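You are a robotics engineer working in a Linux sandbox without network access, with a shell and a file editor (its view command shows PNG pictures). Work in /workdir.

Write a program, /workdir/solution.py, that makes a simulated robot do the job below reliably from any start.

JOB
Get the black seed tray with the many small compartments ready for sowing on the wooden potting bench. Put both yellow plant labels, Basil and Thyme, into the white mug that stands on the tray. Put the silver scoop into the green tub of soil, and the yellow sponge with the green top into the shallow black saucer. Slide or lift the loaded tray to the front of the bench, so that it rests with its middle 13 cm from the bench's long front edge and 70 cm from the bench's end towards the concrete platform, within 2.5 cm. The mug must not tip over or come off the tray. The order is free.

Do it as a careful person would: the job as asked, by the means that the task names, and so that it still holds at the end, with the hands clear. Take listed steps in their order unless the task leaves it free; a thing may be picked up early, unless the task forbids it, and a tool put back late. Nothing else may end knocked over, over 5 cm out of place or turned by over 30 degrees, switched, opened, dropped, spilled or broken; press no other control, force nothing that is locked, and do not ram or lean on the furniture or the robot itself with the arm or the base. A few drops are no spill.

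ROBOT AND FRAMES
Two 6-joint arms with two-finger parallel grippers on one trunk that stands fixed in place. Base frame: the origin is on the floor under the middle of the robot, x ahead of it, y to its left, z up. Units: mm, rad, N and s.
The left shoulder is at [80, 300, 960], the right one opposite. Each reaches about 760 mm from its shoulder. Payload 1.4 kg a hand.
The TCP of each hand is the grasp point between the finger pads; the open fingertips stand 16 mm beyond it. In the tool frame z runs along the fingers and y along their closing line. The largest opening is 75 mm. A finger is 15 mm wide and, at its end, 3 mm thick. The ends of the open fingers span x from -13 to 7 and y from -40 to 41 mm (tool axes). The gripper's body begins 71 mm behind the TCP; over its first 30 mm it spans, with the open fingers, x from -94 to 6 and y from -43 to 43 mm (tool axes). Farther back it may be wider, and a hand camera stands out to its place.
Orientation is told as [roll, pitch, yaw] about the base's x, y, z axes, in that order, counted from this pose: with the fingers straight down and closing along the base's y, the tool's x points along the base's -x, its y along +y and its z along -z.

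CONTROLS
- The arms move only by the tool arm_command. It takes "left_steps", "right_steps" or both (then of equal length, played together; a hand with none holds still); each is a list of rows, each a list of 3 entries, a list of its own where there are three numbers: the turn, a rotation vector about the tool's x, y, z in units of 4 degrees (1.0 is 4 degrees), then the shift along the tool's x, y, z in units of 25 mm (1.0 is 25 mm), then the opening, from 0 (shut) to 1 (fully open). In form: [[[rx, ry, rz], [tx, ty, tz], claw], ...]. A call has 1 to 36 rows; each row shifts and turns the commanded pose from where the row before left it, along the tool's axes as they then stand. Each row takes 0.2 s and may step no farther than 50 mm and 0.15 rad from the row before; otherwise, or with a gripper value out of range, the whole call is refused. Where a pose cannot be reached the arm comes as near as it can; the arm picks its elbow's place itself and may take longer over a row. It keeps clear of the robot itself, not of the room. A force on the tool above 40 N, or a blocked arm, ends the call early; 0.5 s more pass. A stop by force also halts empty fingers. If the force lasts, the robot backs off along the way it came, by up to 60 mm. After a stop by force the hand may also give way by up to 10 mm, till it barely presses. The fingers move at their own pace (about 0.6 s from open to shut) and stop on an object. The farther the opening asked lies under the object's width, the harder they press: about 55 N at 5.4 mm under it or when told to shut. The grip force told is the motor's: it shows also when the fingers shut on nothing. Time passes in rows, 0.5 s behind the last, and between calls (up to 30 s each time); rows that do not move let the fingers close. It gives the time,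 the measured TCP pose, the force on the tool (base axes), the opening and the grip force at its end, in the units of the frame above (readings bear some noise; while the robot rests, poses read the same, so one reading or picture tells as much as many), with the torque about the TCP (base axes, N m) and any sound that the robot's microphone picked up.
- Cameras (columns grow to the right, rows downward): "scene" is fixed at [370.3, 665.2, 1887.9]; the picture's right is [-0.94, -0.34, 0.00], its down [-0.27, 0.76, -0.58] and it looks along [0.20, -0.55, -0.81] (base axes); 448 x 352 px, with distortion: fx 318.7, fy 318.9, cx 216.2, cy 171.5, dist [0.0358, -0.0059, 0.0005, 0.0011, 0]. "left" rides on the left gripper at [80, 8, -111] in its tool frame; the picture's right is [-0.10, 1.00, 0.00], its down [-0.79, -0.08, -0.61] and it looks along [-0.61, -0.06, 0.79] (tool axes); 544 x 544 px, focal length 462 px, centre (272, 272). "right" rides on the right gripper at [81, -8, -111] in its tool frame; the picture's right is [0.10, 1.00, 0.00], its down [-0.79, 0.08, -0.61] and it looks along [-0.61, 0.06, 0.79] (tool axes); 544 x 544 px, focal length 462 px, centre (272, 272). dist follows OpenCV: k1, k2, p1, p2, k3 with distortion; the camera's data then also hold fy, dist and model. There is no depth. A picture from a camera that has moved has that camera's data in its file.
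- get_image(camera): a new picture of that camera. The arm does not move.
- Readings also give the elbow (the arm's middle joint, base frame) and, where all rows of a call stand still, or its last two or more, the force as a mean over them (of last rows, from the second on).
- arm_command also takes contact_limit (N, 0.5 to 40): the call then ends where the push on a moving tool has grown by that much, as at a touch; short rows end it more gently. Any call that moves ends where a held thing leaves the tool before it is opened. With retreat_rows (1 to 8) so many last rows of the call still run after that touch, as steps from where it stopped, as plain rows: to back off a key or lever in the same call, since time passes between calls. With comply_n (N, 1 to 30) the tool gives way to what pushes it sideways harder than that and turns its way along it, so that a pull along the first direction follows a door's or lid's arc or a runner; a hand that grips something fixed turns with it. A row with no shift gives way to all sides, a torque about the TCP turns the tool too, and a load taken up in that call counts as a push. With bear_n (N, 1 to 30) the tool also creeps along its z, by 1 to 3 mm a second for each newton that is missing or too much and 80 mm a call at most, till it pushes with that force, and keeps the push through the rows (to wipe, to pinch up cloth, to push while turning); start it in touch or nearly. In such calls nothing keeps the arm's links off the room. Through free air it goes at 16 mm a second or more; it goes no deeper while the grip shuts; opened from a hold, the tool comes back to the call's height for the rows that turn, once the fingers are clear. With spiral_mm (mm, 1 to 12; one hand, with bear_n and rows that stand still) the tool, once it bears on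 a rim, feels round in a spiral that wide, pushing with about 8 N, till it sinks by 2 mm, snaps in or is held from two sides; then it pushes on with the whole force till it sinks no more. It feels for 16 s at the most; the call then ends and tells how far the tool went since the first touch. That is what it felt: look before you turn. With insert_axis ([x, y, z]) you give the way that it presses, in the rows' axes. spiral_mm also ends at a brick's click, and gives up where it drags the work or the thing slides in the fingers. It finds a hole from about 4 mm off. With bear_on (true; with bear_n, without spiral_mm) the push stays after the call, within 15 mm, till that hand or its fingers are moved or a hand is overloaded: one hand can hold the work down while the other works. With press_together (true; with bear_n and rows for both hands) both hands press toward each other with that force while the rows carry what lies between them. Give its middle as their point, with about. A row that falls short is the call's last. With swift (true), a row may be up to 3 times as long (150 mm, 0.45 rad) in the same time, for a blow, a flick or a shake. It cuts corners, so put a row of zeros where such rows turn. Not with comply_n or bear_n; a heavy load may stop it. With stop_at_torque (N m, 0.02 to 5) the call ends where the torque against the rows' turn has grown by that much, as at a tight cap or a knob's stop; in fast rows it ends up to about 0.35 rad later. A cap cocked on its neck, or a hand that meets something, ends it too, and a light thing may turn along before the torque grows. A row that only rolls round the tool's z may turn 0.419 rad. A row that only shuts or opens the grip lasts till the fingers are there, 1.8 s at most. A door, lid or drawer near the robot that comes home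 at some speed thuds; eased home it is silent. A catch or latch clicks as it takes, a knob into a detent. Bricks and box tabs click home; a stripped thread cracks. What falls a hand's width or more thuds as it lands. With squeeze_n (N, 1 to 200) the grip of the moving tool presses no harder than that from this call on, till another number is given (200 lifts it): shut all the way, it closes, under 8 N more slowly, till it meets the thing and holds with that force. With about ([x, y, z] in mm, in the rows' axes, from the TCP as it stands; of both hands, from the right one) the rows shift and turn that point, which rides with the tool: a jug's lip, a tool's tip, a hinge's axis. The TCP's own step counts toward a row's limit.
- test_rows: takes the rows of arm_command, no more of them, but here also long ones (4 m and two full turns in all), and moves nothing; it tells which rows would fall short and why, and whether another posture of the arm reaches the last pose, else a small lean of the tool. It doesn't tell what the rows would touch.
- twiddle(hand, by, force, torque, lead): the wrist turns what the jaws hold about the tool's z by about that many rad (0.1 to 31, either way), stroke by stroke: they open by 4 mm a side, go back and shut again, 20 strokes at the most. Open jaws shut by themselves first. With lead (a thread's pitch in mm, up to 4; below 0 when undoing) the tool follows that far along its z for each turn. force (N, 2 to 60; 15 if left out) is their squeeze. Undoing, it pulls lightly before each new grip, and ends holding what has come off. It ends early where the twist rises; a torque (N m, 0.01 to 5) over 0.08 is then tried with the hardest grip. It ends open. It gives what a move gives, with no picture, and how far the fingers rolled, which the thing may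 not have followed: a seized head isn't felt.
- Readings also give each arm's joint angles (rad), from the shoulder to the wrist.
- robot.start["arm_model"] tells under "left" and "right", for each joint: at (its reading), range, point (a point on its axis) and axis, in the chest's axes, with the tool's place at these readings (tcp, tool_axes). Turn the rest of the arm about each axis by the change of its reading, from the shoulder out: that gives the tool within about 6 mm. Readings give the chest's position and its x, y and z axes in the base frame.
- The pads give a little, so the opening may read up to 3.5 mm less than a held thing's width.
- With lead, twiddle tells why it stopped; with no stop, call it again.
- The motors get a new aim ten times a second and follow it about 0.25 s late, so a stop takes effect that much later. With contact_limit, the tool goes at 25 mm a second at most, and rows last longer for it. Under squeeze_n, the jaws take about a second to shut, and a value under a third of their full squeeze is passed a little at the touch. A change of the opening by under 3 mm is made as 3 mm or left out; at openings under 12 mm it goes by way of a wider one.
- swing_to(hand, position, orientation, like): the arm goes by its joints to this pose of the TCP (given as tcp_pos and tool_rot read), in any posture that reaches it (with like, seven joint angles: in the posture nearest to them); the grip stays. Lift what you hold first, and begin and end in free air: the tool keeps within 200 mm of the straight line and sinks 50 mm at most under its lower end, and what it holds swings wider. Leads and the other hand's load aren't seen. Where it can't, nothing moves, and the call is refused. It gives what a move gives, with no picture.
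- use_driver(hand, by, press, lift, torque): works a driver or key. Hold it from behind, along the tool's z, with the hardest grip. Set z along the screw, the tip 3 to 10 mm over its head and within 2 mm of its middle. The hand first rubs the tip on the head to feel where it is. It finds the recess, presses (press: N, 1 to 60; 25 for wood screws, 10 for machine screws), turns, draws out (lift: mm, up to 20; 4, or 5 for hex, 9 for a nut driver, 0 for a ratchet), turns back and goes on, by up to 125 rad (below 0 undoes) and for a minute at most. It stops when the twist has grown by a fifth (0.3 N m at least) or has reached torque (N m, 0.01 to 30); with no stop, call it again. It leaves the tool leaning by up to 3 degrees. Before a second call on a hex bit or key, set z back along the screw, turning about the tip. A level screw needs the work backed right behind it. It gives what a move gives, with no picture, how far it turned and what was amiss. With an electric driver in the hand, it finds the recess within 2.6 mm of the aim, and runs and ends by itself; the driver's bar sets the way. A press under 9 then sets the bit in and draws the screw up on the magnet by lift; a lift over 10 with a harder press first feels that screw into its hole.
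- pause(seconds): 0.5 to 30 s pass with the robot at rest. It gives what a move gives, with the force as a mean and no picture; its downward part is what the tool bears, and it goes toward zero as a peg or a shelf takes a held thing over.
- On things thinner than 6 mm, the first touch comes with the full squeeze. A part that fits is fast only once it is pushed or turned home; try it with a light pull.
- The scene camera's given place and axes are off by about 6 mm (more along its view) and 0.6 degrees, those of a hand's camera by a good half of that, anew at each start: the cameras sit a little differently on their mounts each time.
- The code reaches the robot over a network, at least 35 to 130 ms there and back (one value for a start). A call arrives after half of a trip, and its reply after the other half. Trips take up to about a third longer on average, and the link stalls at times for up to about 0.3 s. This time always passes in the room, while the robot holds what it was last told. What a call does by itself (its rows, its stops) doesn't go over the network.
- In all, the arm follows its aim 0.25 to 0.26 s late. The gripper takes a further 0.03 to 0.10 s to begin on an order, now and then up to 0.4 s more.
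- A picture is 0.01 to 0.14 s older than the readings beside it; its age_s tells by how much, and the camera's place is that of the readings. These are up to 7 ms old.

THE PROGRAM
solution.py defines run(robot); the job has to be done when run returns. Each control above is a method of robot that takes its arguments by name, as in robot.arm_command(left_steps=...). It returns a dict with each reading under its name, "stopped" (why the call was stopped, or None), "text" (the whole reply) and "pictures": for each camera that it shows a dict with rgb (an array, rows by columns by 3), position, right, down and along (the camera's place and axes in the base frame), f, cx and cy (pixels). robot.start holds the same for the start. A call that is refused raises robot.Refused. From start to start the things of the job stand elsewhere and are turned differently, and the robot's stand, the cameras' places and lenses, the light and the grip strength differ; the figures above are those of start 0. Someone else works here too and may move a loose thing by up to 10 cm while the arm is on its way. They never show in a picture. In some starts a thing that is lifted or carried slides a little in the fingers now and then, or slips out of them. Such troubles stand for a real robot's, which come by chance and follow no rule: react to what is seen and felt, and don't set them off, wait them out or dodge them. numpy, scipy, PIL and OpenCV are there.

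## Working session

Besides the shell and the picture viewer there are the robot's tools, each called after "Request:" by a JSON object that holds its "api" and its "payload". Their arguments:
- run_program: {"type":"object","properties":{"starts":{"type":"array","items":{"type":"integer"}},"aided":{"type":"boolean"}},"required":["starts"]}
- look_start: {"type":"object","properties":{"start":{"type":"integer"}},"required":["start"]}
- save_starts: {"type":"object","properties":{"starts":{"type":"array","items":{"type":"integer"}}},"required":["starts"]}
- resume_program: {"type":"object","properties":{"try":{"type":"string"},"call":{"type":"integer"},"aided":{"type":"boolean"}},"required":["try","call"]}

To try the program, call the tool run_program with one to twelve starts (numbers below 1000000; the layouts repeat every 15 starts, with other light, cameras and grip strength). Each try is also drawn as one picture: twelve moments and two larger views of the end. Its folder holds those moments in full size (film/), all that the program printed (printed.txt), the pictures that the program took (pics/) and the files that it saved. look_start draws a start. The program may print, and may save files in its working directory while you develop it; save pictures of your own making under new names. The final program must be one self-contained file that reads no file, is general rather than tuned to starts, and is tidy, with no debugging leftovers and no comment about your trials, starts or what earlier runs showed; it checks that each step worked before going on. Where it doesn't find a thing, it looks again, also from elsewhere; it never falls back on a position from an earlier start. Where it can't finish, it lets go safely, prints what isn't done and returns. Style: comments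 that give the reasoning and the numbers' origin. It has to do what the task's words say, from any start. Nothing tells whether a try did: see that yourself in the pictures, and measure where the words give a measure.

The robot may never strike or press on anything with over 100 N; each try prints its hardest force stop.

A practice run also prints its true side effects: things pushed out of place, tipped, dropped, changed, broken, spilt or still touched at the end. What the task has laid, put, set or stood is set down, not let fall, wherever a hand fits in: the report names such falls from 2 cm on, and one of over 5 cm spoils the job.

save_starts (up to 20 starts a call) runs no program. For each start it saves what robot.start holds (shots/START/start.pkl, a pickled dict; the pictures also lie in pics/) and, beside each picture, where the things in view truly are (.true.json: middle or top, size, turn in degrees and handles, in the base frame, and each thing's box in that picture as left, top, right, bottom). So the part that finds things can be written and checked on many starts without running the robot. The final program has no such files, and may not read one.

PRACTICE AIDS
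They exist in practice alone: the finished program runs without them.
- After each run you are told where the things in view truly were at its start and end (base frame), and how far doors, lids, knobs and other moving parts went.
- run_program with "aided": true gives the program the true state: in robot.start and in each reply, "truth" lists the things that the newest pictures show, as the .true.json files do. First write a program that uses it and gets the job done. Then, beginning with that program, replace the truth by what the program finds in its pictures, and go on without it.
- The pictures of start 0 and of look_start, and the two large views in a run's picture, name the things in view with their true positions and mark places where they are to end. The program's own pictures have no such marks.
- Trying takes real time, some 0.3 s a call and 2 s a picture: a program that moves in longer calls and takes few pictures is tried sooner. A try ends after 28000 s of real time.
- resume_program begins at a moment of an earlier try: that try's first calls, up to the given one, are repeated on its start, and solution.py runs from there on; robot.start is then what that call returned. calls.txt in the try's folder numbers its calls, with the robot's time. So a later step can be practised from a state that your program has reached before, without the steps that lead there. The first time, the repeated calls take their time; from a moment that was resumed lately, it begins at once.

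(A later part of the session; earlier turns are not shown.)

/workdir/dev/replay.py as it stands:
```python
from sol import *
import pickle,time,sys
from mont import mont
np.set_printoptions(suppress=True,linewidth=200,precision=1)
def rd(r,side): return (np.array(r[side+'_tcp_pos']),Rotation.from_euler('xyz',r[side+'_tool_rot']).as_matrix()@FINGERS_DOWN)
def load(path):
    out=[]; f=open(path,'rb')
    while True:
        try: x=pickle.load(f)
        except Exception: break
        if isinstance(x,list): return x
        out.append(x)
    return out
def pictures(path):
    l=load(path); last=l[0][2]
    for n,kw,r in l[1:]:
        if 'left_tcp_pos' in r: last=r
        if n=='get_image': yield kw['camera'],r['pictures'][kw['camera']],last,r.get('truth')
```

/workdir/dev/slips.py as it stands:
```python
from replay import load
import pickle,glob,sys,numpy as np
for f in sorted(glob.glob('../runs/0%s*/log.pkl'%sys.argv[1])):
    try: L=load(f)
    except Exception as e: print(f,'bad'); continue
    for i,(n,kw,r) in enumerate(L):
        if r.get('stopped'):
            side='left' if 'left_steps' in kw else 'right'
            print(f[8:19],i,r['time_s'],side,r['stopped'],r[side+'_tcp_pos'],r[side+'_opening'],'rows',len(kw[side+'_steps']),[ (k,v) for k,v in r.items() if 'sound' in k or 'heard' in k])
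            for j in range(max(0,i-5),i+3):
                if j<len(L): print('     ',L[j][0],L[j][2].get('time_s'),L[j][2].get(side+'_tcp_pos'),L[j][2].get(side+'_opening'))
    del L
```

```bash
cd /workdir/dev; ls; wc -l src/*.py; cat build.py; python3 slips.py 22_start64 2>&1 | tail -40
```

```text
T15.pkl
T16.pkl
T17.pkl
T18.pkl
T19.pkl
T20.pkl
T21.pkl
T22.pkl
T23.pkl
T24.pkl
T25.pkl
T26.pkl
T27.pkl
T28.pkl
T29.pkl
a.png
aim2.py
aimchk.py
b.png
ba0.py
base0.py
base1.py
build.py
cov.py
dbg.py
drop.py
e_find_stray.txt
ed.py
ev.py
exp.py
jumps.py
kin.py
mont.py
moved.py
o1.txt
o2.txt
plan0.py
plan1.py
plan2.py
poses.pkl
r0.txt
r1.txt
reg.py
replay.py
scoops.pkl
seen.py
show.py
slips.py
sol.py
src
src_v1
src_v2
src_v3
sv.py
sw
sw.py
t1.py
t10.py
t11.py
t12.py
t13.py
t14.py
t15.py
t16.py
t17.py
t18.py
t19.py
t2.py
t20.py
t21.py
t22.py
t23.py
t24.py
t25.py
t26.py
t27.py
t28.py
t29.py
t3.py
t4.py
t5.py
t6.py
t7.py
t8.py
t9.py
tr.py
  122 src/a_geometry.py
  346 src/b_survey.py
  197 src/c_things.py
  268 src/d_hand.py
  285 src/e_find.py
   86 src/f_plan.py
  511 src/g_job.py
 1815 total
import sys,glob,os,re
here=os.path.dirname(os.path.abspath(__file__))
src=''.join(open(f).read() for f in sorted(glob.glob(here+'/src/*.py')))
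open(here+'/sol.py','w').write(src)
if len(sys.argv)>1:
    if sys.argv[1]=='final':
        out=re.sub(r'(?m)^ *(note|state|check)\(.*\n','',src)
    else:
        out=src+''.join('\n\n'+open(here+'/'+f).read() for f in sys.argv[1:])
    compile(out,'solution.py','exec')
    open(here+'/../solution.py','w').write(out)
022_start64 125 295.1 right stopped in row 12 (right hand): the held thing left the tool; the commanded pose is now the measured one [536.2, -211.5, 940.8] 31.6 rows 12 []
      arm_command 283.2 [537.2, -212.4, 916.6] 75.2
      arm_command 284.7 [534.6, -210.0, 907.7] 75.2
      arm_command 287.0 [535.4, -210.0, 895.5] 74.8
      get_image None None None
      arm_command 290.9 [535.4, -209.1, 895.1] 61.2
      arm_command 295.1 [536.2, -211.5, 940.8] 31.6
      arm_command 302.9 [536.0, -210.8, 940.5] 0.0
      arm_command 304.4 [536.0, -210.8, 940.6] 0.0
022_start64 194 459.1 left stopped in row 4 (left hand): the held thing left the tool; the commanded pose is now the measured one [512.6, 518.6, 992.7] 0.0 rows 28 []
      arm_command 450.9 [492.6, 518.2, 922.4] 46.0
      get_image None None None
      arm_command 453.9 [492.8, 517.9, 922.1] 20.8
      arm_command 456.4 [485.3, 515.8, 948.9] 20.8
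      arm_command 457.4 [485.3, 515.9, 949.0] 20.8
      arm_command 459.1 [512.6, 518.6, 992.7] 0.0
      arm_command 467.0 [512.6, 518.6, 992.6] 0.0
      arm_command 469.3 [512.6, 518.6, 992.6] 0.0
```

```bash
cd /workdir/dev; cat src/a_geometry.py src/b_survey.py
```

```text
"""Get the seed tray ready for sowing.

The arms' readings are off by degrees, so the hand cameras are located on the bench's wood grain
instead (Survey), and everything is found and handled in that frame. Lengths are in mm.
"""
import collections
import contextlib
import copy
import itertools
from typing import NamedTuple

import cv2
import numpy as np
from scipy.spatial.distance import cdist
from scipy.spatial.transform import Rotation

BENCH_Z, BOARD = 880.0, 48.0         # height and thickness of the bench top, as measured
UP = np.array([0.0, 0.0, 1.0])


class Failed(Exception):
    """A step could not be done."""


# ---------------------------------------------------------------- rotations and kinematics

FINGERS_DOWN = np.diag([-1.0, 1.0, -1.0])


def rot(vector):
    return Rotation.from_rotvec(vector).as_matrix()


def rot_vector(matrix):
    return Rotation.from_matrix(matrix).as_rotvec()


def turn(axis, angle):
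    """Rotation by an angle (rad) about axis 0, 1 or 2."""
    i, j = (axis + 1) % 3, (axis + 2) % 3
    matrix = np.eye(3)
    matrix[i, i] = matrix[j, j] = np.cos(angle)
    matrix[j, i] = np.sin(angle)
    matrix[i, j] = -matrix[j, i]
    return matrix


def skew(v):
    """Cross-product matrix of a vector, or of each of several."""
    return np.cross(np.eye(3), np.asarray(v)[..., None, :])


def attitude(yaw, tilt, spin=0.0):
    """Tool axes (degrees): fingers swung by tilt from straight down towards the heading yaw,
    then spun about themselves. Without spin they close level, and the camera trails behind."""
    yaw, tilt, spin = np.radians([yaw, tilt, spin])
    return turn(2, yaw) @ turn(1, -tilt) @ FINGERS_DOWN @ turn(2, spin)


def heading(yaw):
    return np.array([np.cos(np.radians(yaw)), np.sin(np.radians(yaw)), 0.0])


def bearing(vector):
    return float(np.degrees(np.arctan2(vector[1], vector[0])))


def wrap(degrees, period=360.0):
    return (degrees + period / 2) % period - period / 2


def at(xy, z):
    return np.array([xy[0], xy[1], z], float)


# Link lengths and joint ranges, from robot.start["arm_model"]. The joints are: swivel, shoulder,
# elbow, wrist pitch, wrist yaw, roll; the elbow is straight at a reading of ELBOW_BEND.
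SWIVEL = {"left": np.array([60.0, 300.0, 960.0]), "right": np.array([60.0, -300.0, 960.0])}
SHOULDER_AHEAD, UPPER_ARM, FOREARM, WRIST_LINK, ELBOW_BEND = 20.0, 264.0, 252.2, 73.8, 0.2403
WRIST = np.array([-44.1, 0.0, -166.7])       # where the yaw and roll axes meet, tool axes
JOINT_LOW = np.array([-2.5, -1.536, 0.24, -1.536, -1.536, -2.059])
JOINT_HIGH = np.array([2.5, 2.059, 3.054, 1.536, 1.536, 2.059])


def skeleton(side, q):
    """A point on each joint's axis, the axes, and the tool's pose."""
    plane = turn(2, q[0])
    upper, fore, link = q[1], q[1] + q[2] - ELBOW_BEND, q[1] + q[2] + q[3]
    points = [SWIVEL[side]]
    for length, angle in ((SHOULDER_AHEAD, np.pi / 2), (UPPER_ARM, upper), (FOREARM, fore),
                          (WRIST_LINK, link), (0.0, 0.0)):
        points.append(points[-1] + length * plane @ [np.sin(angle), 0.0, np.cos(angle)])
    pitched = plane @ turn(1, link)
    R = pitched @ turn(0, q[4]) @ turn(2, q[5])
    axes = [UP, plane[:, 1], plane[:, 1], plane[:, 1], pitched[:, 0], R[:, 2]]
    return np.array(points), np.array(axes), (points[-1] - R @ WRIST, R)


def joints(side, p, R):
    """Joint angles for a tool pose, and how far (rad) they stay inside their ranges.
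    That slack is negative for a pose out of reach."""
    w = p + R @ WRIST - SWIVEL[side]
    swivel = np.arctan2(w[1], w[0])
    M = turn(2, -swivel) @ R
    link = np.arctan2(M[0, 2], M[2, 2]) % (2 * np.pi)
    ahead = np.hypot(w[0], w[1]) - SHOULDER_AHEAD - WRIST_LINK * np.sin(link)
    above = w[2] - WRIST_LINK * np.cos(link)
    cosine = (ahead ** 2 + above ** 2 - UPPER_ARM ** 2 - FOREARM ** 2) / (2 * UPPER_ARM * FOREARM)
    bend = np.arccos(np.clip(cosine, -1, 0.985))
    upper = np.arctan2(ahead, above) - np.arctan2(FOREARM * np.sin(bend),
                                                  UPPER_ARM + FOREARM * np.cos(bend))
    q = np.array([swivel, upper, bend + ELBOW_BEND, link - upper - bend - ELBOW_BEND,
                  np.arcsin(np.clip(-M[1, 2], -1, 1)), np.arctan2(M[1, 0], M[1, 1])])
    slack = np.minimum(q - JOINT_LOW, JOINT_HIGH - q)
    slack[2] = min(JOINT_HIGH[2] - q[2], 1.5 * (1 - cosine))    # 0.1 is 9 mm short of a straight elbow
    return q, float(slack.min())


def within_reach(side, pose):
    """The pose itself, or the nearest one that the arm can take."""
    q = joints(side, *pose)[0]
    return skeleton(side, np.clip(q, JOINT_LOW + 0.01, JOINT_HIGH - 0.01))[2]


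# ---------------------------------------------------------------- pictures

def blur(image, sigma):
    return cv2.GaussianBlur(np.asarray(image, np.float32), (0, 0), sigma)


def ramp(value, low, high):
    """0 at low, 1 at high, straight between them."""
    return np.clip((value - low) / (high - low), 0, 1).astype(np.float32)


def disc(radius):
    return cv2.getStructuringElement(cv2.MORPH_ELLIPSE, (2 * radius + 1, 2 * radius + 1))


class Grid:
    """A level raster: columns run along x, rows along y."""

    def __init__(self, centre, half, step):
        half = np.broadcast_to(half, 2)
        self.origin, self.step = np.asarray(centre, float)[:2] - half, step
        self.size = tuple(int(n) for n in np.ceil(2 * half / step))

    def points(self, z):
        column, row = np.meshgrid(np.arange(self.size[0]), np.arange(self.size[1]))
        xy = self.to_world(np.stack([column, row], -1))
        return np.dstack([xy, np.full(column.shape, float(z))])

    def to_world(self, cell):
        return self.origin + np.asarray(cell) * self.step

    def to_cell(self, xy):
        return (np.asarray(xy)[..., :2] - self.origin) / self.step


class Camera:
    """A pinhole at c, with axes R (columns: right, down, along)."""

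    def __init__(self, c, R, f, centre):
        self.c, self.R, self.f, self.centre = c, R, f, centre

    def project(self, points):
        """Pixels of points; those beside or behind the camera land far outside the picture."""
        local = (np.asarray(points, float) - self.c) @ self.R
        depth = np.maximum(local[..., 2:], np.abs(local[..., :2]).max(-1, keepdims=True) / 4 + 1e-3)
        return local[..., :2] / depth * self.f + self.centre

    def rays(self, pixels):
        """Directions in the camera's axes."""
        xy = (np.asarray(pixels, float) - self.centre) / self.f
        return np.concatenate([xy, np.ones_like(xy[..., :1])], -1)

    def on_level(self, pixels, z):
        d = self.rays(pixels) @ self.R.T
        return self.c + d * ((z - self.c[2]) / np.minimum(d[..., 2:], -1e-3))

    def sample(self, image, points):
        """An image of this view, read at an array (rows x columns) of points; 0 outside."""
        pixels = self.project(points).astype(np.float32)
        return cv2.remap(image, pixels[..., 0], pixels[..., 1], cv2.INTER_LINEAR)


# ---------------------------------------------------------------- locating the hands on the wood grain

# The hand cameras' axes in the tool frame and the pixels near which the open fingertips show,
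# from the robot's description. TIP is the point of a finger that stands highest in the picture.
MOUNT_AXES = {side: Rotation.from_matrix([[0.098 * s, -0.787, -0.610], [0.995, 0.077 * s, 0.060 * s],
                                          [0.0, -0.612, 0.790]]).as_matrix()
              for side, s in (("left", -1), ("right", 1))}
MOUNT_PLACE = {"left": np.array([80.3, 7.8, -111.1]), "right": np.array([80.3, -7.8, -111.1])}
TIP = np.array([7.0, 38.75, 12.0])
# Outline of what an open gripper hides, as seen by the right camera; the left one's is its mirror.
GRIPPER_OUTLINE = np.array([(0, 320), (95, 250), (132, 178), (166, 178), (168, 270), (150, 412),
                            (280, 420), (282, 475), (372, 482), (370, 250), (384, 198), (418, 198),
                            (460, 268), (544, 335), (544, 544), (0, 544)])


class View(Camera):
    """A hand camera's picture, with the arm's reading and the grain's features."""

    def __init__(self, picture, side, reading, opening):
        axes = np.array([picture["right"], picture["down"], picture["along"]], float).T
        super().__init__(np.array(picture["position"], float), axes, picture["f"],
                         np.array([picture["cx"], picture["cy"]]) - 0.5)      # pixel centres are whole
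        self.rgb = np.asarray(picture["rgb"])
        self.side, self.reading, self.opening = side, reading, opening
        self.located = False
        hidden = np.zeros(self.rgb.shape[:2], np.uint8)
        for closed in (0.0, 0.5, 1.0):       # the fingers move inward by 1.65 px for each mm shut
            outline = GRIPPER_OUTLINE.astype(float)
            inward = np.where(outline[:, 0] < 290, 1, -1) * (outline[:, 0] % 544 > 0)
            outline[:, 0] += inward * closed * (75 - opening) * 1.65
            cv2.fillPoly(hidden, [outline.astype(np.int32)], 1)
        self.free = 1 - (hidden if side == "right" else hidden[:, ::-1])

    def hide(self, balls):
        """Leaves out the pixels behind balls (x, y, z, radius), such as those round the other arm."""
        self.free = self.free.copy()
        depths = (balls[:, :3] - self.c) @ self.R[:, 2]
        for pixel, depth, radius in zip(self.project(balls[:, :3]), depths, balls[:, 3]):
            if depth > radius:
                cv2.circle(self.free, tuple(int(n) for n in pixel), int(self.f * radius / depth), 0, -1)

    def sort_colours(self):
        """How much each pixel (0 to 255) is of each colour. Exposure and tint vary even within
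        a picture, so most colours are judged against the wood round about."""
        r, g, b = blur(self.rgb, 0.8).transpose(2, 0, 1)
        pixels = np.dstack(np.meshgrid(np.arange(544), np.arange(544)))
        seed = (self.free > 0) & (self.on_level(pixels, BENCH_Z)[..., 0] > 430)
        seed &= (r > g - 3) & (g < b + 62) & (g < 1.9 * b) & (r > 0.55 * np.percentile(r, 97))

        def round_about(value, where, usual):
            small = cv2.resize(np.dstack([value * where, where]).astype(np.float32), (68, 68),
                               interpolation=cv2.INTER_AREA)
            usual = small.sum((0, 1)) + np.float32([usual, 1])
            field = cv2.resize(blur(small, 5) + 0.02 * usual / usual[1], (544, 544))
            return field[..., 0] / field[..., 1]

        tinted = seed & (r > b + 18)
        washed_out = seed & (g > 248)        # in the lamp's glare the wood is all but white
        light, chroma = r / round_about(r, tinted, 200), (r - b) / round_about(r - b, tinted, 65)
        green = ramp((g - np.maximum(r, b)) / (g + 15), 0.04, 0.11)
        blue = ramp((b - np.maximum(r, g)) / (b + 15), 0.08, 0.18)
        yellow = ramp(g - b - round_about(g - b, tinted | washed_out, 35), 13, 31) * (1 - green)
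        # Yellow in the shade differs from wood only by its depth of colour and its hue.
        depth, hue = (g - b) / (g + 5), (g - b) / np.maximum(r - b, 10)
        ochre = (ramp(depth - round_about(depth, tinted, 0.25), 0.1, 0.2)
                 * ramp(hue - round_about(hue, tinted, 0.5), 0.02, 0.07))
        sponge = np.maximum(green + yellow, ochre)
        plain = (1 - sponge) * (1 - blue)
        black = plain * ramp(light, 0.85, 0.65) * ramp(chroma, 0.45, 0.28)
        silver = plain * ramp(light, 0.45, 0.6) * ramp(chroma / np.minimum(light, 1), 0.75, 0.5)
        wood = plain * ramp(light, 0.4, 0.5) * ramp(chroma, 0.25, 0.42)
        # The mug's rim is a thin dark line that is bluer than what lies on either side.
        ridge = cv2.morphologyEx(np.log((b + 12) / (np.maximum(r, g) + 12)), cv2.MORPH_TOPHAT, disc(7))
        rim = ramp(ridge, 0.05, 0.3) * ramp(g / (cv2.dilate(g, disc(5)) + 1), 0.95, 0.8)
        # The tray's ribs are lighter than the cells between them.
        ribs = ramp(cv2.morphologyEx(np.log(g + 12), cv2.MORPH_TOPHAT, disc(12)), 0.05, 0.4)
        shares = dict(green=green, blue=blue, yellow=yellow, black=black, silver=silver, wood=wood,
                      sponge=sponge, metal=np.minimum(silver + black, 1), rim=rim,
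                      ribs=ribs * ramp(light, 1.0, 0.8))
        self.likeness = {name: (255 * share * self.free).astype(np.uint8) for name, share in shares.items()}

    def find_grain(self, front):
        """SIFT features of the wood, taken from above so that they match across viewpoints.
        Wood that shows before x = front may be the bench's apron or shelf, and is left out."""
        self.pixels, self.descriptors = np.zeros((0, 2)), None
        wood = (self.likeness["wood"] > 127).astype(np.float32)
        wood = cv2.erode(cv2.morphologyEx(wood, cv2.MORPH_CLOSE, disc(3)) * self.free, disc(4))
        row, column = np.nonzero(wood[::8, ::8])
        ground = self.on_level(np.c_[column, row] * 8, BENCH_Z)
        ground = ground[self.resolves(ground) & (ground[:, 0] > front)]
        if len(ground) < 60:
            return
        low, high = ground.min(0)[:2] - 10, ground.max(0)[:2] + 10
        grid = Grid((low + high) / 2, (high - low) / 2, 0.7)
        points = grid.points(BENCH_Z)
        mask = (self.sample(wood, points) > 0.99) & self.resolves(points) & (points[..., 0] > front)
        mask = mask.astype(np.float32)
        grey = self.sample(np.log(self.rgb[..., 1:].mean(2, dtype=np.float32) + 10), points)

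        def smooth(image, sigma):
            return blur(image * mask, sigma) / (blur(mask, sigma) + 1e-6)

        detail = (smooth(grey, 1) - smooth(grey, 8)) * mask
        detail /= np.sqrt(smooth(detail ** 2, 16) + 1e-5)
        image = np.clip(128 + 40 * detail, 0, 255).astype(np.uint8)
        sift = cv2.SIFT_create(3000, contrastThreshold=0.02)
        found = sift.detect(image, cv2.erode(mask, disc(3)).astype(np.uint8))
        keys = list({key.pt: key for key in found}.values())
        for key in keys:
            key.angle = 0.0          # all pictures are turned alike, so the features need not be
        if keys:
            keys, self.descriptors = sift.compute(image, keys)
            xy = grid.to_world([key.pt for key in keys])
            self.pixels = self.project(np.c_[xy, np.full(len(xy), BENCH_Z)])

    def resolves(self, points):
        """Whether the grain shows there: a pixel is at most 2.2 mm long on the bench."""
        squared = ((points - self.c) ** 2).sum(-1)
        return squared < 2.2 * self.f * max(self.c[2] - BENCH_Z, 1)


class Survey:
    """Finds the true poses of all hand pictures together, and with them each arm's errors.

    Two pictures of the same grain must agree on the bench's plane, and each pose must agree with
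    its reading plus a smooth error, which is linear in the terms of error_terms()."""

    # Expected sizes: joint offsets, turns of the hand alone (rad), shifts (mm), sag with reach.
    TERM_SIZE = np.r_[[0.012] * 6, [0.02, 0.06, 0.06, 0.06], [0.01] * 3, [5.0] * 9, [0.01] * 3]
    POSE_NOISE = np.r_[[1.2] * 3, [0.004] * 3]       # play in the joints, mm and rad
    PIXEL_NOISE = 1.0

    def __init__(self):
        self.views, self.pairs = [], []
        self.mount = dict(MOUNT_PLACE)
        self.front = 500.0               # till the bench's front edge is known
        self.anchors = []
        self.error = {side: np.zeros(len(self.TERM_SIZE)) for side in SWIVEL}

    @staticmethod
    def error_terms(side, p, R):
        """Columns: shift and turn of the tool for a unit of each source of error."""
        points, axes, _ = skeleton(side, joints(side, p, R)[0])
        twist = np.hstack([np.cross(axes, p - points), axes]).T
        link = np.array([axes[4], axes[3], np.cross(axes[4], axes[3])]).T
        turns = np.hstack([axes[[0, 3, 4, 5]].T, R])
        shifts = np.hstack([np.eye(3), link, R])
        load = np.linalg.norm((points[-1] + p)[:2] / 2 - points[1:4, :2], axis=1) / 400
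        return np.hstack([twist, np.vstack([0 * turns, turns]), np.vstack([shifts, 0 * shifts]),
                          twist[:, 1:4] * load])

    def to_true(self, side, p, R):
        e = self.error_terms(side, p, R) @ self.error[side]
        return p + e[:3], rot(e[3:]) @ R

    def to_reading(self, side, p, R):
        guess = p, R
        for _ in range(3):
            e = self.error_terms(side, *guess) @ self.error[side]
            guess = p - e[:3], rot(-e[3:]) @ R
        return guess

    def tool_of(self, view):
        R = view.R @ MOUNT_AXES[view.side].T
        return view.c - R @ self.mount[view.side], R

    def add(self, view, hidden):
        p, R = self.to_true(view.side, *view.reading)
        view.c, view.R = p + R @ self.mount[view.side], R @ MOUNT_AXES[view.side]
        view.hide(hidden)
        view.terms = self.error_terms(view.side, *view.reading)
        view.sort_colours()
        view.find_grain(self.front)
        if len(view.pixels) >= 30:
            ground = view.on_level(view.pixels, BENCH_Z)
            shared = [(other.sample(other.free, ground[None])[0] * other.resolves(ground)).sum()
                      if len(other.pixels) >= 30 else 0 for other in self.views]
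            for index in np.argsort(shared)[::-1][:5]:
                if shared[index] > 30:
                    self.match(view, ground, index)
        self.views.append(view)
        self.solve()
        while self.pairs:            # a pair that no poses can reconcile was matched wrongly
            misfit = [np.median(np.abs(self.transfer(self.views[i], self.views[j], *points)[1]))
                      for i, j, *points in self.pairs]
            if max(misfit) < 0.55:
                break
            del self.pairs[int(np.argmax(misfit))]
            self.solve()

    def match(self, view, ground, index):
        other = self.views[index]
        theirs = other.on_level(other.pixels, BENCH_Z)
        near = cdist(ground, theirs) < 70                       # 6 degrees twice over, at 300 mm
        found = cv2.BFMatcher().knnMatch(view.descriptors, other.descriptors, 2, near.astype(np.uint8))
        pairs = np.array([(best[0].queryIdx, best[0].trainIdx) for best in found
                          if len(best) == 2 and best[0].distance < 0.8 * best[1].distance], int)
        if len(pairs) < 18:
            return
        inliers = cv2.findHomography(ground[pairs[:, 0], :2], theirs[pairs[:, 1], :2], cv2.RANSAC, 1.2)[1]
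        pairs = pairs[inliers[:, 0] > 0]
        if len(pairs) >= 18:
            pairs = pairs[np.linspace(0, len(pairs) - 1, min(len(pairs), 80)).astype(int)]
            self.pairs.append((len(self.views), index, view.rays(view.pixels[pairs[:, 0]]),
                               other.pixels[pairs[:, 1]]))
            view.located = other.located = True

    def solve(self):
        """Gauss-Newton over six numbers for each picture and the errors of both arms."""
        count, terms = 6 * len(self.views), len(self.TERM_SIZE)
        slots = {side: count + terms * k + np.arange(terms) for k, side in enumerate(SWIVEL)}
        for _ in range(12):
            H, g = np.zeros((count + 2 * terms,) * 2), np.zeros(count + 2 * terms)

            def fold_in(columns, J, residual):
                H[np.ix_(columns, columns)] += J.T @ J
                g[columns] += J.T @ residual

            for side in SWIVEL:
                fold_in(slots[side], np.diag(1 / self.TERM_SIZE), self.error[side] / self.TERM_SIZE)
            for k, view in enumerate(self.views):
                p, R = self.tool_of(view)
                residual = np.r_[p - view.reading[0], rot_vector(R @ view.reading[1].T)]
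                residual = (residual - view.terms @ self.error[view.side]) / self.POSE_NOISE
                J = np.hstack([np.eye(6), -view.terms])
                J[:3, 3:6] = -skew(p - view.c)
                trust = (1 + (residual ** 2).mean() / 4) ** -0.5
                fold_in(np.r_[6 * k:6 * k + 6, slots[view.side]],
                        trust * J / self.POSE_NOISE[:, None], trust * residual)
            for k, place in enumerate(self.anchors):
                fold_in(np.r_[6 * k:6 * k + 2], np.eye(2), self.views[k].c[:2] - place)
            for i, j, rays, pixels in self.pairs:
                fold_in(np.r_[6 * i:6 * i + 6, 6 * j:6 * j + 6],
                        *self.transfer(self.views[i], self.views[j], rays, pixels))
            step = -np.linalg.solve(H, g)
            for view, change in zip(self.views, step[:count].reshape(-1, 6)):
                view.c, view.R = view.c + change[:3], rot(change[3:]) @ view.R
            for side in SWIVEL:
                self.error[side] = self.error[side] + step[slots[side]]
            if np.abs(step[:count]).max() < 0.05:
                break

    def transfer(self, a, b, rays, pixels):
        """Jacobian and residual of grain points carried from picture a over the bench into b."""
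        d = rays @ a.R.T
        lever = d * ((BENCH_Z - a.c[2]) / d[:, 2:])
        seen = a.c + lever - b.c
        local = seen @ b.R
        xy = local[:, :2] / local[:, 2:]
        residual = xy * b.f + b.centre - pixels
        to_pixel = np.concatenate([np.broadcast_to(np.eye(2), (len(d), 2, 2)), -xy[:, :, None]], 2)
        to_pixel = to_pixel @ b.R.T * (b.f / local[:, 2])[:, None, None]
        on_plane = to_pixel @ (np.eye(3) - (d / d[:, 2:])[:, :, None] * UP)
        J = np.concatenate([on_plane, -on_plane @ skew(lever), -to_pixel, to_pixel @ skew(seen)], 2)
        # A far pixel of a spreads over several near ones of b; stray matches are weighed down.
        noise = self.PIXEL_NOISE * np.maximum(1, np.linalg.norm(lever, axis=1) / local[:, 2])
        weight = 1 / np.sqrt(noise ** 2 + (residual ** 2).sum(1))
        return (J * weight[:, None, None]).reshape(-1, 12), (residual * weight[:, None]).ravel()

    def anchor(self):
        """Keeps the frame from drifting along the bench as more pictures come in."""
        self.anchors = [view.c[:2].copy() for view in self.views]

    def calibrate_mount(self, side):
        """The camera sits some mm off its given place; the open fingertips show by how much."""
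        views = [view for view in self.views if view.side == side and view.opening > 74]
        brightest = np.max([view.rgb[..., 0] for view in views], 0).astype(np.float32)
        rays = []
        for sign in (-1, 1):
            local = (TIP * [1, sign, 1] - MOUNT_PLACE[side]) @ MOUNT_AXES[side]
            u, v = (local[:2] / local[2] * views[0].f + views[0].centre).astype(int)
            window = brightest[v - 35:v + 45, u - 35:u + 35]
            finger = window < (np.median(window[:10]) + np.percentile(window[-15:], 15)) / 2
            _, labels, stats, _ = cv2.connectedComponentsWithStats(finger.astype(np.uint8))
            row, column = np.nonzero(labels == 1 + np.argmax(stats[1:, cv2.CC_STAT_AREA]))
            pixel = [u - 35 + column[row < row.min() + 6].mean(), v - 35 + row.min()]
            rays.append(MOUNT_AXES[side] @ views[0].rays(pixel))
        depths = np.linalg.lstsq(np.c_[-rays[0], rays[1]], [0, 2 * TIP[1], 0], rcond=None)[0]
        place = TIP * [1, 0, 1] - (depths[0] * rays[0] + depths[1] * rays[1]) / 2
        if np.linalg.norm(place - MOUNT_PLACE[side]) < 14:      # four times the usual error
            self.mount[side] = place
            self.solve()
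```

```bash
cd /workdir/dev; cat src/c_things.py src/d_hand.py
```

```text
# ---------------------------------------------------------------- the things and their shapes

def outline(half_u, half_v, corner, z, middle=0.0):
    """Points round a level rounded rectangle."""
    angle = np.radians(np.add.outer([0, 90, 180, 270], np.linspace(0, 90, 7)).ravel())
    u = middle + np.repeat([1, -1, -1, 1], 7) * (half_u - corner) + corner * np.cos(angle)
    v = np.repeat([1, 1, -1, -1], 7) * (half_v - corner) + corner * np.sin(angle)
    return np.c_[u, v, np.full(len(u), float(z))]


def slab(half_u, half_v, corner, low, high, middle=0.0, taper=0.0):
    foot = outline(half_u - taper, half_v - taper, max(corner - taper, 1), low, middle)
    return np.vstack([foot, outline(half_u, half_v, corner, high, middle)])


def sections(*rows):
    """A body given by half-round or round cross-sections: place along it, radius, axis height, top."""
    angle = np.radians(np.arange(0, 360, 22.5))
    return np.vstack([np.c_[np.full(len(angle), u), radius * np.cos(angle),
                            np.minimum(axis + radius * np.sin(angle), top)]
                      for u, radius, axis, top in rows])


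def outside_box(u, v, half_u, half_v, corner):
    """Signed distance from a rounded rectangle."""
    a, b = np.abs(u) - half_u + corner, np.abs(v) - half_v + corner
    return np.hypot(np.maximum(a, 0), np.maximum(b, 0)) + np.minimum(np.maximum(a, b), 0) - corner


class Thing:
    """Something that stands at a flat pose (x, y, yaw in degrees) on the level z.

    colour: what it shows as; parts: the convex bodies of that colour, in its own axes u, v, up;
    blocks: the room it takes, as (middle along u, half u, half v, corner radius, height);
    lines: a kind of line on it, and points along such lines, where these place it more finely;
    enough: the agreement() with the pictures from which it counts as seen;
    balls: (u, v, up, radius) round it, for when it is carried;
    period: the turn after which it looks the same (0 if it is round). Sizes are as measured."""
    period, level, lines = 360, BENCH_Z, None

    def __init__(self, pose, z=None, axes=None):
        self.pose = np.array(pose, float)
        self.z = self.level if z is None else z
        self.axes = turn(2, np.radians(self.yaw)) if axes is None else axes

    @classmethod
    def in_space(cls, frame):
        """One that need not stand level."""
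        return cls(at(frame[0], bearing(frame[1][:, 0])), frame[0][2], frame[1])

    @property
    def xy(self):
        return self.pose[:2]

    @property
    def yaw(self):
        return self.pose[2]

    def frame(self):
        return at(self.xy, self.z), self.axes

    def moved(self, shift, turned=(0, 0, 0)):
        """The thing after a shift, and a turn (a rotation vector in degrees) on the spot."""
        p, R = self.frame()
        return self.in_space((p + shift, rot(np.radians(turned)) @ R))

    def to_world(self, points):
        p, R = self.frame()
        return p + np.asarray(points, float) @ R.T

    def bodies(self):
        return [self.to_world(part) for part in self.parts]

    def outside(self, points, flat=False):
        """Distance of points from the thing (flat: from its ground plan); negative within."""
        p, R = self.frame()
        u, v, height = np.moveaxis((points - p) @ R, -1, 0)
        gaps = []
        for middle, half_u, half_v, corner, top in self.blocks:
            side, above = outside_box(u - middle, v, half_u, half_v, corner), height - top
            gaps.append(side if flat else np.where((side > 0) & (above > 0), np.hypot(side, above),
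                                                   np.maximum(side, above)))
        return np.min(gaps, 0)


class Vessel(Thing):
    """Round and open at the top. hollow: the wall's radius at its floor and at its rim, and the
    heights of both."""
    period = 0

    def outside(self, points, flat=False):
        if flat:
            return super().outside(points, flat)
        foot, mouth, floor, rim = self.hollow
        radius, height = np.linalg.norm(points[..., :2] - self.xy, axis=-1), points[..., 2] - self.z
        wall = np.array([mouth - foot, rim - floor])
        share = np.clip(((radius - foot) * wall[0] + (height - floor) * wall[1]) / (wall @ wall), 0, 1)
        from_wall = np.hypot(radius - foot - share * wall[0], height - floor - share * wall[1]) - 2
        return np.where(radius < foot, np.minimum(from_wall, height - floor), from_wall)


class Label(Thing):
    """It points from the stem's tip to the head."""
    name, colour, enough, still = "label", "yellow", 0.75, 0.6
    clear, press, squeeze, give, seat = 12, 10, 15, 4, 0
    tops = [(28, 0, 2), (35, 20, 2), (35, -20, 2), (-5, 0, 2), (-38, 0, 2)]
    drag_tilt = 40       # tilted further, the fingers touch it beside their pads and slide over it
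    blocks = [(34.75, 17.75, 31, 5, 2), (-12.5, 40, 5.5, 4, 2)]
    parts = [slab(half_u, half_v, corner, 0, top, middle) for middle, half_u, half_v, corner, top in blocks]
    balls = np.array([(u, v, 1, 2) for u in (19, 35, 51) for v in (-29, 0, 29)]
                     + [(u, 0, 1, 2) for u in (-51, -30, -5)])


class Sponge(Thing):
    name, colour, enough, still, period = "sponge", "sponge", 0.4, 0.55, 180
    clear, press, squeeze, give, seat = 35, 0, 8, 35, 5
    tops, drag_tilt = [(0, 0, 32)], 55
    blocks = [(0, 45, 30, 3, 32)]
    parts = [slab(45, 30, 3, 0, 32)]
    balls = np.array([(u, v, z, 8) for u in (-39, -13, 13, 39) for v in (-24, -12, 0, 12, 24) for z in (8, 16, 25)])


class Saucer(Vessel):
    name, colour, enough, still, hollow = "saucer", "black", 0.45, 0.5, (64, 75, 4, 23)
    blocks = [(0, 78, 78, 78, 25)]
    parts = [slab(77, 77, 77, 0, 25, taper=13)]


class Tub(Vessel):
    name, colour, enough, still, hollow = "tub", "green", 0.4, 0.4, (75, 94, 14, 90)
    blocks = [(0, 98, 98, 98, 92)]
    parts = [slab(97, 97, 97, 0, 91, taper=25)]


SCOOP_RISE = 0.147       # slope of the scoop's handle when it lies on the bench


class Scoop(Thing):
    """It points from the blade's tip to the handle."""
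    name, colour, enough = "scoop", "silver", 0.15
    clear, press, squeeze, give, seat = 32, 0, 55, 8, 10
    blocks = [(-46, 63, 37, 15, 41), (60, 50, 14, 10, 39)]
    parts = [sections((-109, 10, 10, 6), (-95, 26, 26, 16), (-65, 35, 35, 32), (17, 37, 37, 41)),
             sections((17, 7, 19, 99), (85, 11, 28, 99), (103, 9, 30, 99), (109, 4, 30, 99))]
    balls = np.array([(-105, 0, 5, 5), (-92, 22, 13, 5), (-92, -22, 13, 5), (-60, 0, 20, 20), (0, 0, 20, 20)]
                     + [(u, v, 32, 8) for u in (-60, 10) for v in (-30, 30)]
                     + [(u, 0, 15.5 + SCOOP_RISE * u, 10) for u in range(30, 106, 10)])


class Handle(Thing):
    """From close by, the scoop's blade mirrors the wood, and only its handle can be made out."""
    colour, still, parts = "metal", 0.2, Scoop.parts[1:]
    blade = np.array([(u, v, 22, 22) for u in (-100, -70, -40, -20, 0) for v in (-25, 0, 25)])


class Tray(Thing):
    name, colour, enough, still, period = "tray", "black", 0.35, 0.12, 180
    clear, press, squeeze, give = 24, 0, 12, 9
    blocks = [(0, 165, 110, 4, 50)]
    parts = [slab(164, 109, 4, 0, 49, taper=18)]
    ribs_u, ribs_v = np.arange(-3, 4) * 53.2, np.arange(-2, 3) * 52.5
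    lines = "ribs", np.array([(u, v, 49.5) for u in ribs_u[1:-1] for v in np.arange(-105, 106, 3)]
                             + [(u, v, 49.5) for v in ribs_v[1:-1] for u in np.arange(-160, 161, 3)])


class Mug(Vessel):
    """It is found by its blue rim."""
    name, colour, enough, still, hollow, level = "mug", "rim", 0.08, 0.07, (41, 42, 3, 78), BENCH_Z + 50
    blocks = [(0, 45, 45, 45, 80)]
    parts = [np.array([at(43.2 * heading(angle), 78.5) for angle in range(0, 360, 4)])]
    lines = "rim", parts[0]


class Brush(Thing):
    """Not part of the job, but tall, and it lies next to the saucer."""
    name, colour, enough, period = "brush", "blue", 0.4, 180
    blocks = [(0, 145, 22, 10, 78)]
    parts = [slab(142, 11, 10, 50, 76)]


class FullMug(Thing):
    """The room to leave round the mug for its handle and the labels in it."""
    level, colour = Mug.level, None
    blocks = [(0, 60, 60, 60, 112), (0, 76, 76, 76, 75)]
    parts = [slab(52, 52, 52, 0, 104, taper=10)]


class FullTub(Thing):
    """The room to leave round the tub for the scoop's handle."""
    blocks = [(0, 135, 135, 135, 145)]


class Backdrop(Thing):
    """The pots, bottle, jug and fan along the back of the bench, seen from the bench's corner."""
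    blocks = [(480, 150, 1500, 1, 300)]


# ---------------------------------------------------------------- moving an arm
# A pose is a pair (place, axes).

def compose(a, b):
    return a[0] + a[1] @ b[0], a[1] @ b[1]


def inverse(a):
    return -a[1].T @ a[0], a[1].T


def shifted(pose, shift):
    return pose[0] + shift, pose[1]


def backed_off(pose, length):
    return shifted(pose, -length * pose[1][:, 2])


def between(a, b, share):
    return a[0] + (b[0] - a[0]) * share, a[1] @ rot(rot_vector(a[1].T @ b[1]) * share)


def distance(a, b):
    """Shift (mm) and turn (rad) between two poses."""
    return np.linalg.norm(a[0] - b[0]), np.linalg.norm(rot_vector(a[1].T @ b[1]))


def straight(a, b, step):
    shift, angle = distance(a, b)
    count = int(max(1, np.ceil(shift / step), np.ceil(angle * 280 / step)))
    return [between(a, b, k / count) for k in range(1, count + 1)]


# Balls (x, y, z, radius; tool axes) that enclose the hand, measured from pictures of it.
# A finger's y counts from its pad.
FINGERTIP = np.array([(-6, 2, 13, 2.5), (4, 2, 13, 2.5)])
FINGER = np.array([(2, 4, -5, 5), (0, 8, -25, 7), (-3, 16, -50, 10), (-21, 4, -3, 4), (-37, 5, -20, 5),
                   (-52, 6, -37, 6), (-15, 14, -22, 6), (-25, 28, -50, 8)])
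BODY = np.array([(x, y, -70, 17) for x in (-86, -48, -8) for y in (-35, 0, 35)]
                + [(-42, 0, z, 32) for z in (-110, -140, -170)] + [(-112, 0, -170, 42)]
                + [(85, 0, -117, 17), (50, 0, -120, 12), (15, 0, -120, 12)])


def hand_balls(opening, tips=True):
    finger = (np.vstack([FINGER, FINGERTIP]) if tips else FINGER) + [0, opening / 2, 0, 0]
    return np.vstack([BODY, finger, finger * [1, -1, 1, 1]])


def placed(balls, pose):
    return np.c_[pose[0] + balls[:, :3] @ pose[1].T, balls[:, 3]]


def room(pose, balls, obstacles, bench=True):
    """The narrowest gap between balls that ride on a pose and the bench or the obstacles."""
    points = placed(balls, pose)[:, :3]
    gaps = [thing.outside(points) for thing in obstacles] + [points[:, 2] - BENCH_Z] * bench
    return float((np.array(gaps) - balls[:, 3]).min()) if gaps else np.inf


def tight(margin, least, ample):
    """A surcharge of up to 20 on a plan whose margin is not ample; infinite under the least."""
    return np.inf if margin < least else 20 * max(0.0, (ample - margin) / (ample - least))


def cheapest(options, *surcharges):
    """Of (cost, option) pairs, the lowest cost with surcharges, and its option (None if there is none)."""
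    best = np.inf, None
    for cost, option in sorted(options, key=lambda item: item[0]):
        for surcharge in surcharges:
            if cost < best[0]:
                cost += surcharge(option)
        if cost < best[0]:
            best = cost, option
    return best


class Arm:
    """The balls round an arm and what it holds, with the tool at a pose."""

    def __init__(self, hand, pose):
        points = skeleton(hand.side, joints(hand.side, *pose)[0])[0]
        links = np.vstack([np.linspace(a, b, 7) for a, b in zip(points[1:4], points[2:5])])
        self.balls = np.vstack([np.c_[links, np.full(len(links), 42)], placed(hand.balls(), pose)])

    def outside(self, points):
        return (cdist(points, self.balls[:, :3]) - self.balls[:, 3]).min(1)

    def gap(self, other):
        return (self.outside(other.balls[:, :3]) - other.balls[:, 3]).min()


class Grip(NamedTuple):
    """A way to hold a kind of thing."""
    kind: type
    pose: tuple          # of the tool, in the thing's axes
    opening: float       # to come with
    width: float         # that the fingers should then find

    def tool(self, frame):
        return compose(frame, self.pose)

    def frame(self, tool):
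        return compose(tool, inverse(self.pose))

    def load(self):
        """The thing's balls in the tool's axes."""
        return placed(self.kind.balls, inverse(self.pose))


class Hand:
    """One arm. It takes true poses; aim is the pose commanded, in the terms of the arm's readings."""

    def __init__(self, robot, side):
        self.robot, self.side, self.survey = robot, side, Survey()
        self.reply = robot.start
        self.aim = self.reading()
        self.claw = 1.0
        self.bias = np.zeros(3)          # what the last picture showed beyond the survey's model
        self.held = None                 # the Grip on what it holds
        self.taken_at = None             # its pose when it took that

    def reading(self):
        R = Rotation.from_euler("xyz", self.reply[f"{self.side}_tool_rot"]).as_matrix()
        return np.array(self.reply[f"{self.side}_tcp_pos"], float), R @ FINGERS_DOWN

    def to_true(self, pose):
        return shifted(self.survey.to_true(self.side, *pose), self.bias)

    def to_reading(self, pose):
        return self.survey.to_reading(self.side, *shifted(pose, -self.bias))

    def pose(self):
        return self.to_true(self.reading())

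    @property
    def opening(self):
        return self.reply[f"{self.side}_opening"]

    def balls(self):
        own = hand_balls(self.opening)
        return own if self.held is None else np.vstack([own, self.held.load()])

    def strain(self, *poses):
        """The surcharge for poses that leave the joints little play for corrections."""
        if any(joints(self.side, *pose)[1] < -0.2 for pose in poses):     # a quick test for most
            return np.inf
        return tight(min(joints(self.side, *self.to_reading(pose))[1] for pose in poses), 0.05, 0.18)

    def follow(self, path, rest=0, **options):
        """Runs through poses as the arm reads them."""
        rows, (p, R) = [], self.aim
        for pose in path:
            next_p, next_R = within_reach(self.side, pose)
            rows.append([(np.degrees(rot_vector(R.T @ next_R)) / 4).tolist(),
                         (R.T @ (next_p - p) / 25).tolist(), self.claw])
            p, R = next_p, next_R
        rows += [[[0, 0, 0], [0, 0, 0], self.claw]] * rest
        for first in range(0, len(rows), 36):
            try:
                self.reply = self.robot.arm_command(**{f"{self.side}_steps": rows[first:first + 36]}, **options)
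            except self.robot.Refused as refusal:
                self.aim = self.reading()
                raise Failed(f"a move of the {self.side} arm was refused: {refusal}") from refusal
            if self.reply["stopped"] or any("out of reach" in key for key in self.reply):
                self.aim = self.reading()
                raise Failed(f"the {self.side} arm was stopped: {self.reply['stopped'] or 'out of reach'}")
        self.aim = p, R

    def move(self, pose, step=15, rest=1, **options):
        self.follow(straight(self.aim, self.to_reading(pose), step), rest, **options)

    def advance(self, pose, step=6, **options):
        """Moves on from where the tool is, keeping the lead that its aim has over it."""
        want, have = self.to_reading(pose), self.reading()
        aim = self.aim[0] + want[0] - have[0], want[1] @ have[1].T @ self.aim[1]
        self.follow(straight(self.aim, aim, step), rest=2, **options)

    def settle(self, pose, within=2.0, tries=3):
        """Friction leaves the tool some mm off its aim: aim past the target by what is missing."""
        for _ in range(tries):
            shift, angle = distance(pose, self.pose())
            if shift < within and angle < within / 100:
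                break
            self.advance(between(self.pose(), pose, 0.85))

    def relax(self):
        """Takes the lead out of the aim, so that the arm does not spring when it lets go."""
        self.follow(straight(self.aim, self.reading(), 8), rest=1)

    def astray(self):
        """After a stop, what the arm was last told is only guessed. An empty hand near the
        shoulder rests within 10 mm and a degree of its aim, unless that guess was wrong."""
        shift, angle = distance(self.aim, self.reading())
        return shift > 13 or angle > 0.03

    def level(self):
        """Pressing on the bench tips the wrist; this brings both fingertips back to one height."""
        for _ in range(3):
            p, R = self.pose()
            if abs(R[2, 1]) < 0.005:
                break
            axis = np.cross(UP, R[:, 1])
            self.advance((p, rot(R[2, 1] * axis) @ R))

    def joint_path(self, stations, step):
        path, last = [], self.aim
        for a, b in zip(stations, stations[1:]):
            count = int(np.abs((b - a) * [1, 1, 1, 0.7, 0.7, 0.6]).max() * 600 / step) + 1
            for k in range(1, count + 1):
                pose = skeleton(self.side, a + (b - a) * k / count)[2]
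                path += straight(last, pose, step)
                last = pose
        return path

    def travel(self, goal, obstacles, step=32):
        """Goes by the joints, over high poses if the direct way comes too close to something."""
        start, (end, slack) = joints(self.side, *self.aim)[0], joints(self.side, *self.to_reading(goal))
        if slack < 0:
            raise Failed("a pose is out of reach")
        start, balls = np.clip(start, JOINT_LOW + 0.01, JOINT_HIGH - 0.01), self.balls()
        enough = min(23, room(self.to_true(self.aim), balls, obstacles), room(goal, balls, obstacles)) - 3

        def inside(q):
            return np.clip(q, JOINT_LOW + 0.1, JOINT_HIGH - 0.1)

        def raised(q, pitch):    # the shoulder drawn back lifts the hand and brings it nearer
            return inside(q + [0, -pitch, 0, 0.4 * pitch, 0, 0])

        def moved(q, up, back):
            way = up * UP - back * heading(np.degrees(q[0]))
            return inside(joints(self.side, *shifted(skeleton(self.side, q)[2], way))[0])

        routes = [[]]
        for pitch in (0.1, 0.2, 0.35, 0.5):
            routes += [[raised((start + end) / 2, pitch)], [raised(start, pitch), raised(end, pitch)]]
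        ways = [(0, 0), (60, 0), (130, 0), (40, 70), (110, 110)]
        routes += [[moved(start, *out), moved(end, *back)] for out, back in itertools.product(ways, ways)]
        best = -np.inf, None
        for route in routes:
            path = self.joint_path([start, *route, end], step)
            gap = min(room(self.to_true(pose), balls, obstacles) for pose in path)
            best = max(best, (gap, path), key=lambda item: item[0])
            if gap >= enough:
                break
        if best[0] < min(enough, 6):
            raise Failed(f"the {self.side} arm has no free way")
        self.follow(best[1], rest=2)

    def grip(self, opening, rest=5, **options):
        self.claw = float(np.clip(opening / 75, 0, 1))
        self.follow([], rest, **options)

    def still_holds(self):
        """Whether the fingers, given time to shut on nothing, stay as wide as what they took."""
        self.follow([], rest=2)
        if abs(self.opening - self.held.width) > self.held.kind.give:
            self.held = None
        return self.held is not None

    def look(self, hidden=np.zeros((0, 4))):
        picture = self.robot.get_image(camera=self.side)["pictures"][self.side]
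        view = View(picture, self.side, self.reading(), self.opening)
        self.survey.add(view, hidden)
        self.bias = self.survey.tool_of(view)[0] - self.survey.to_true(self.side, *view.reading)[0]
        return view
```

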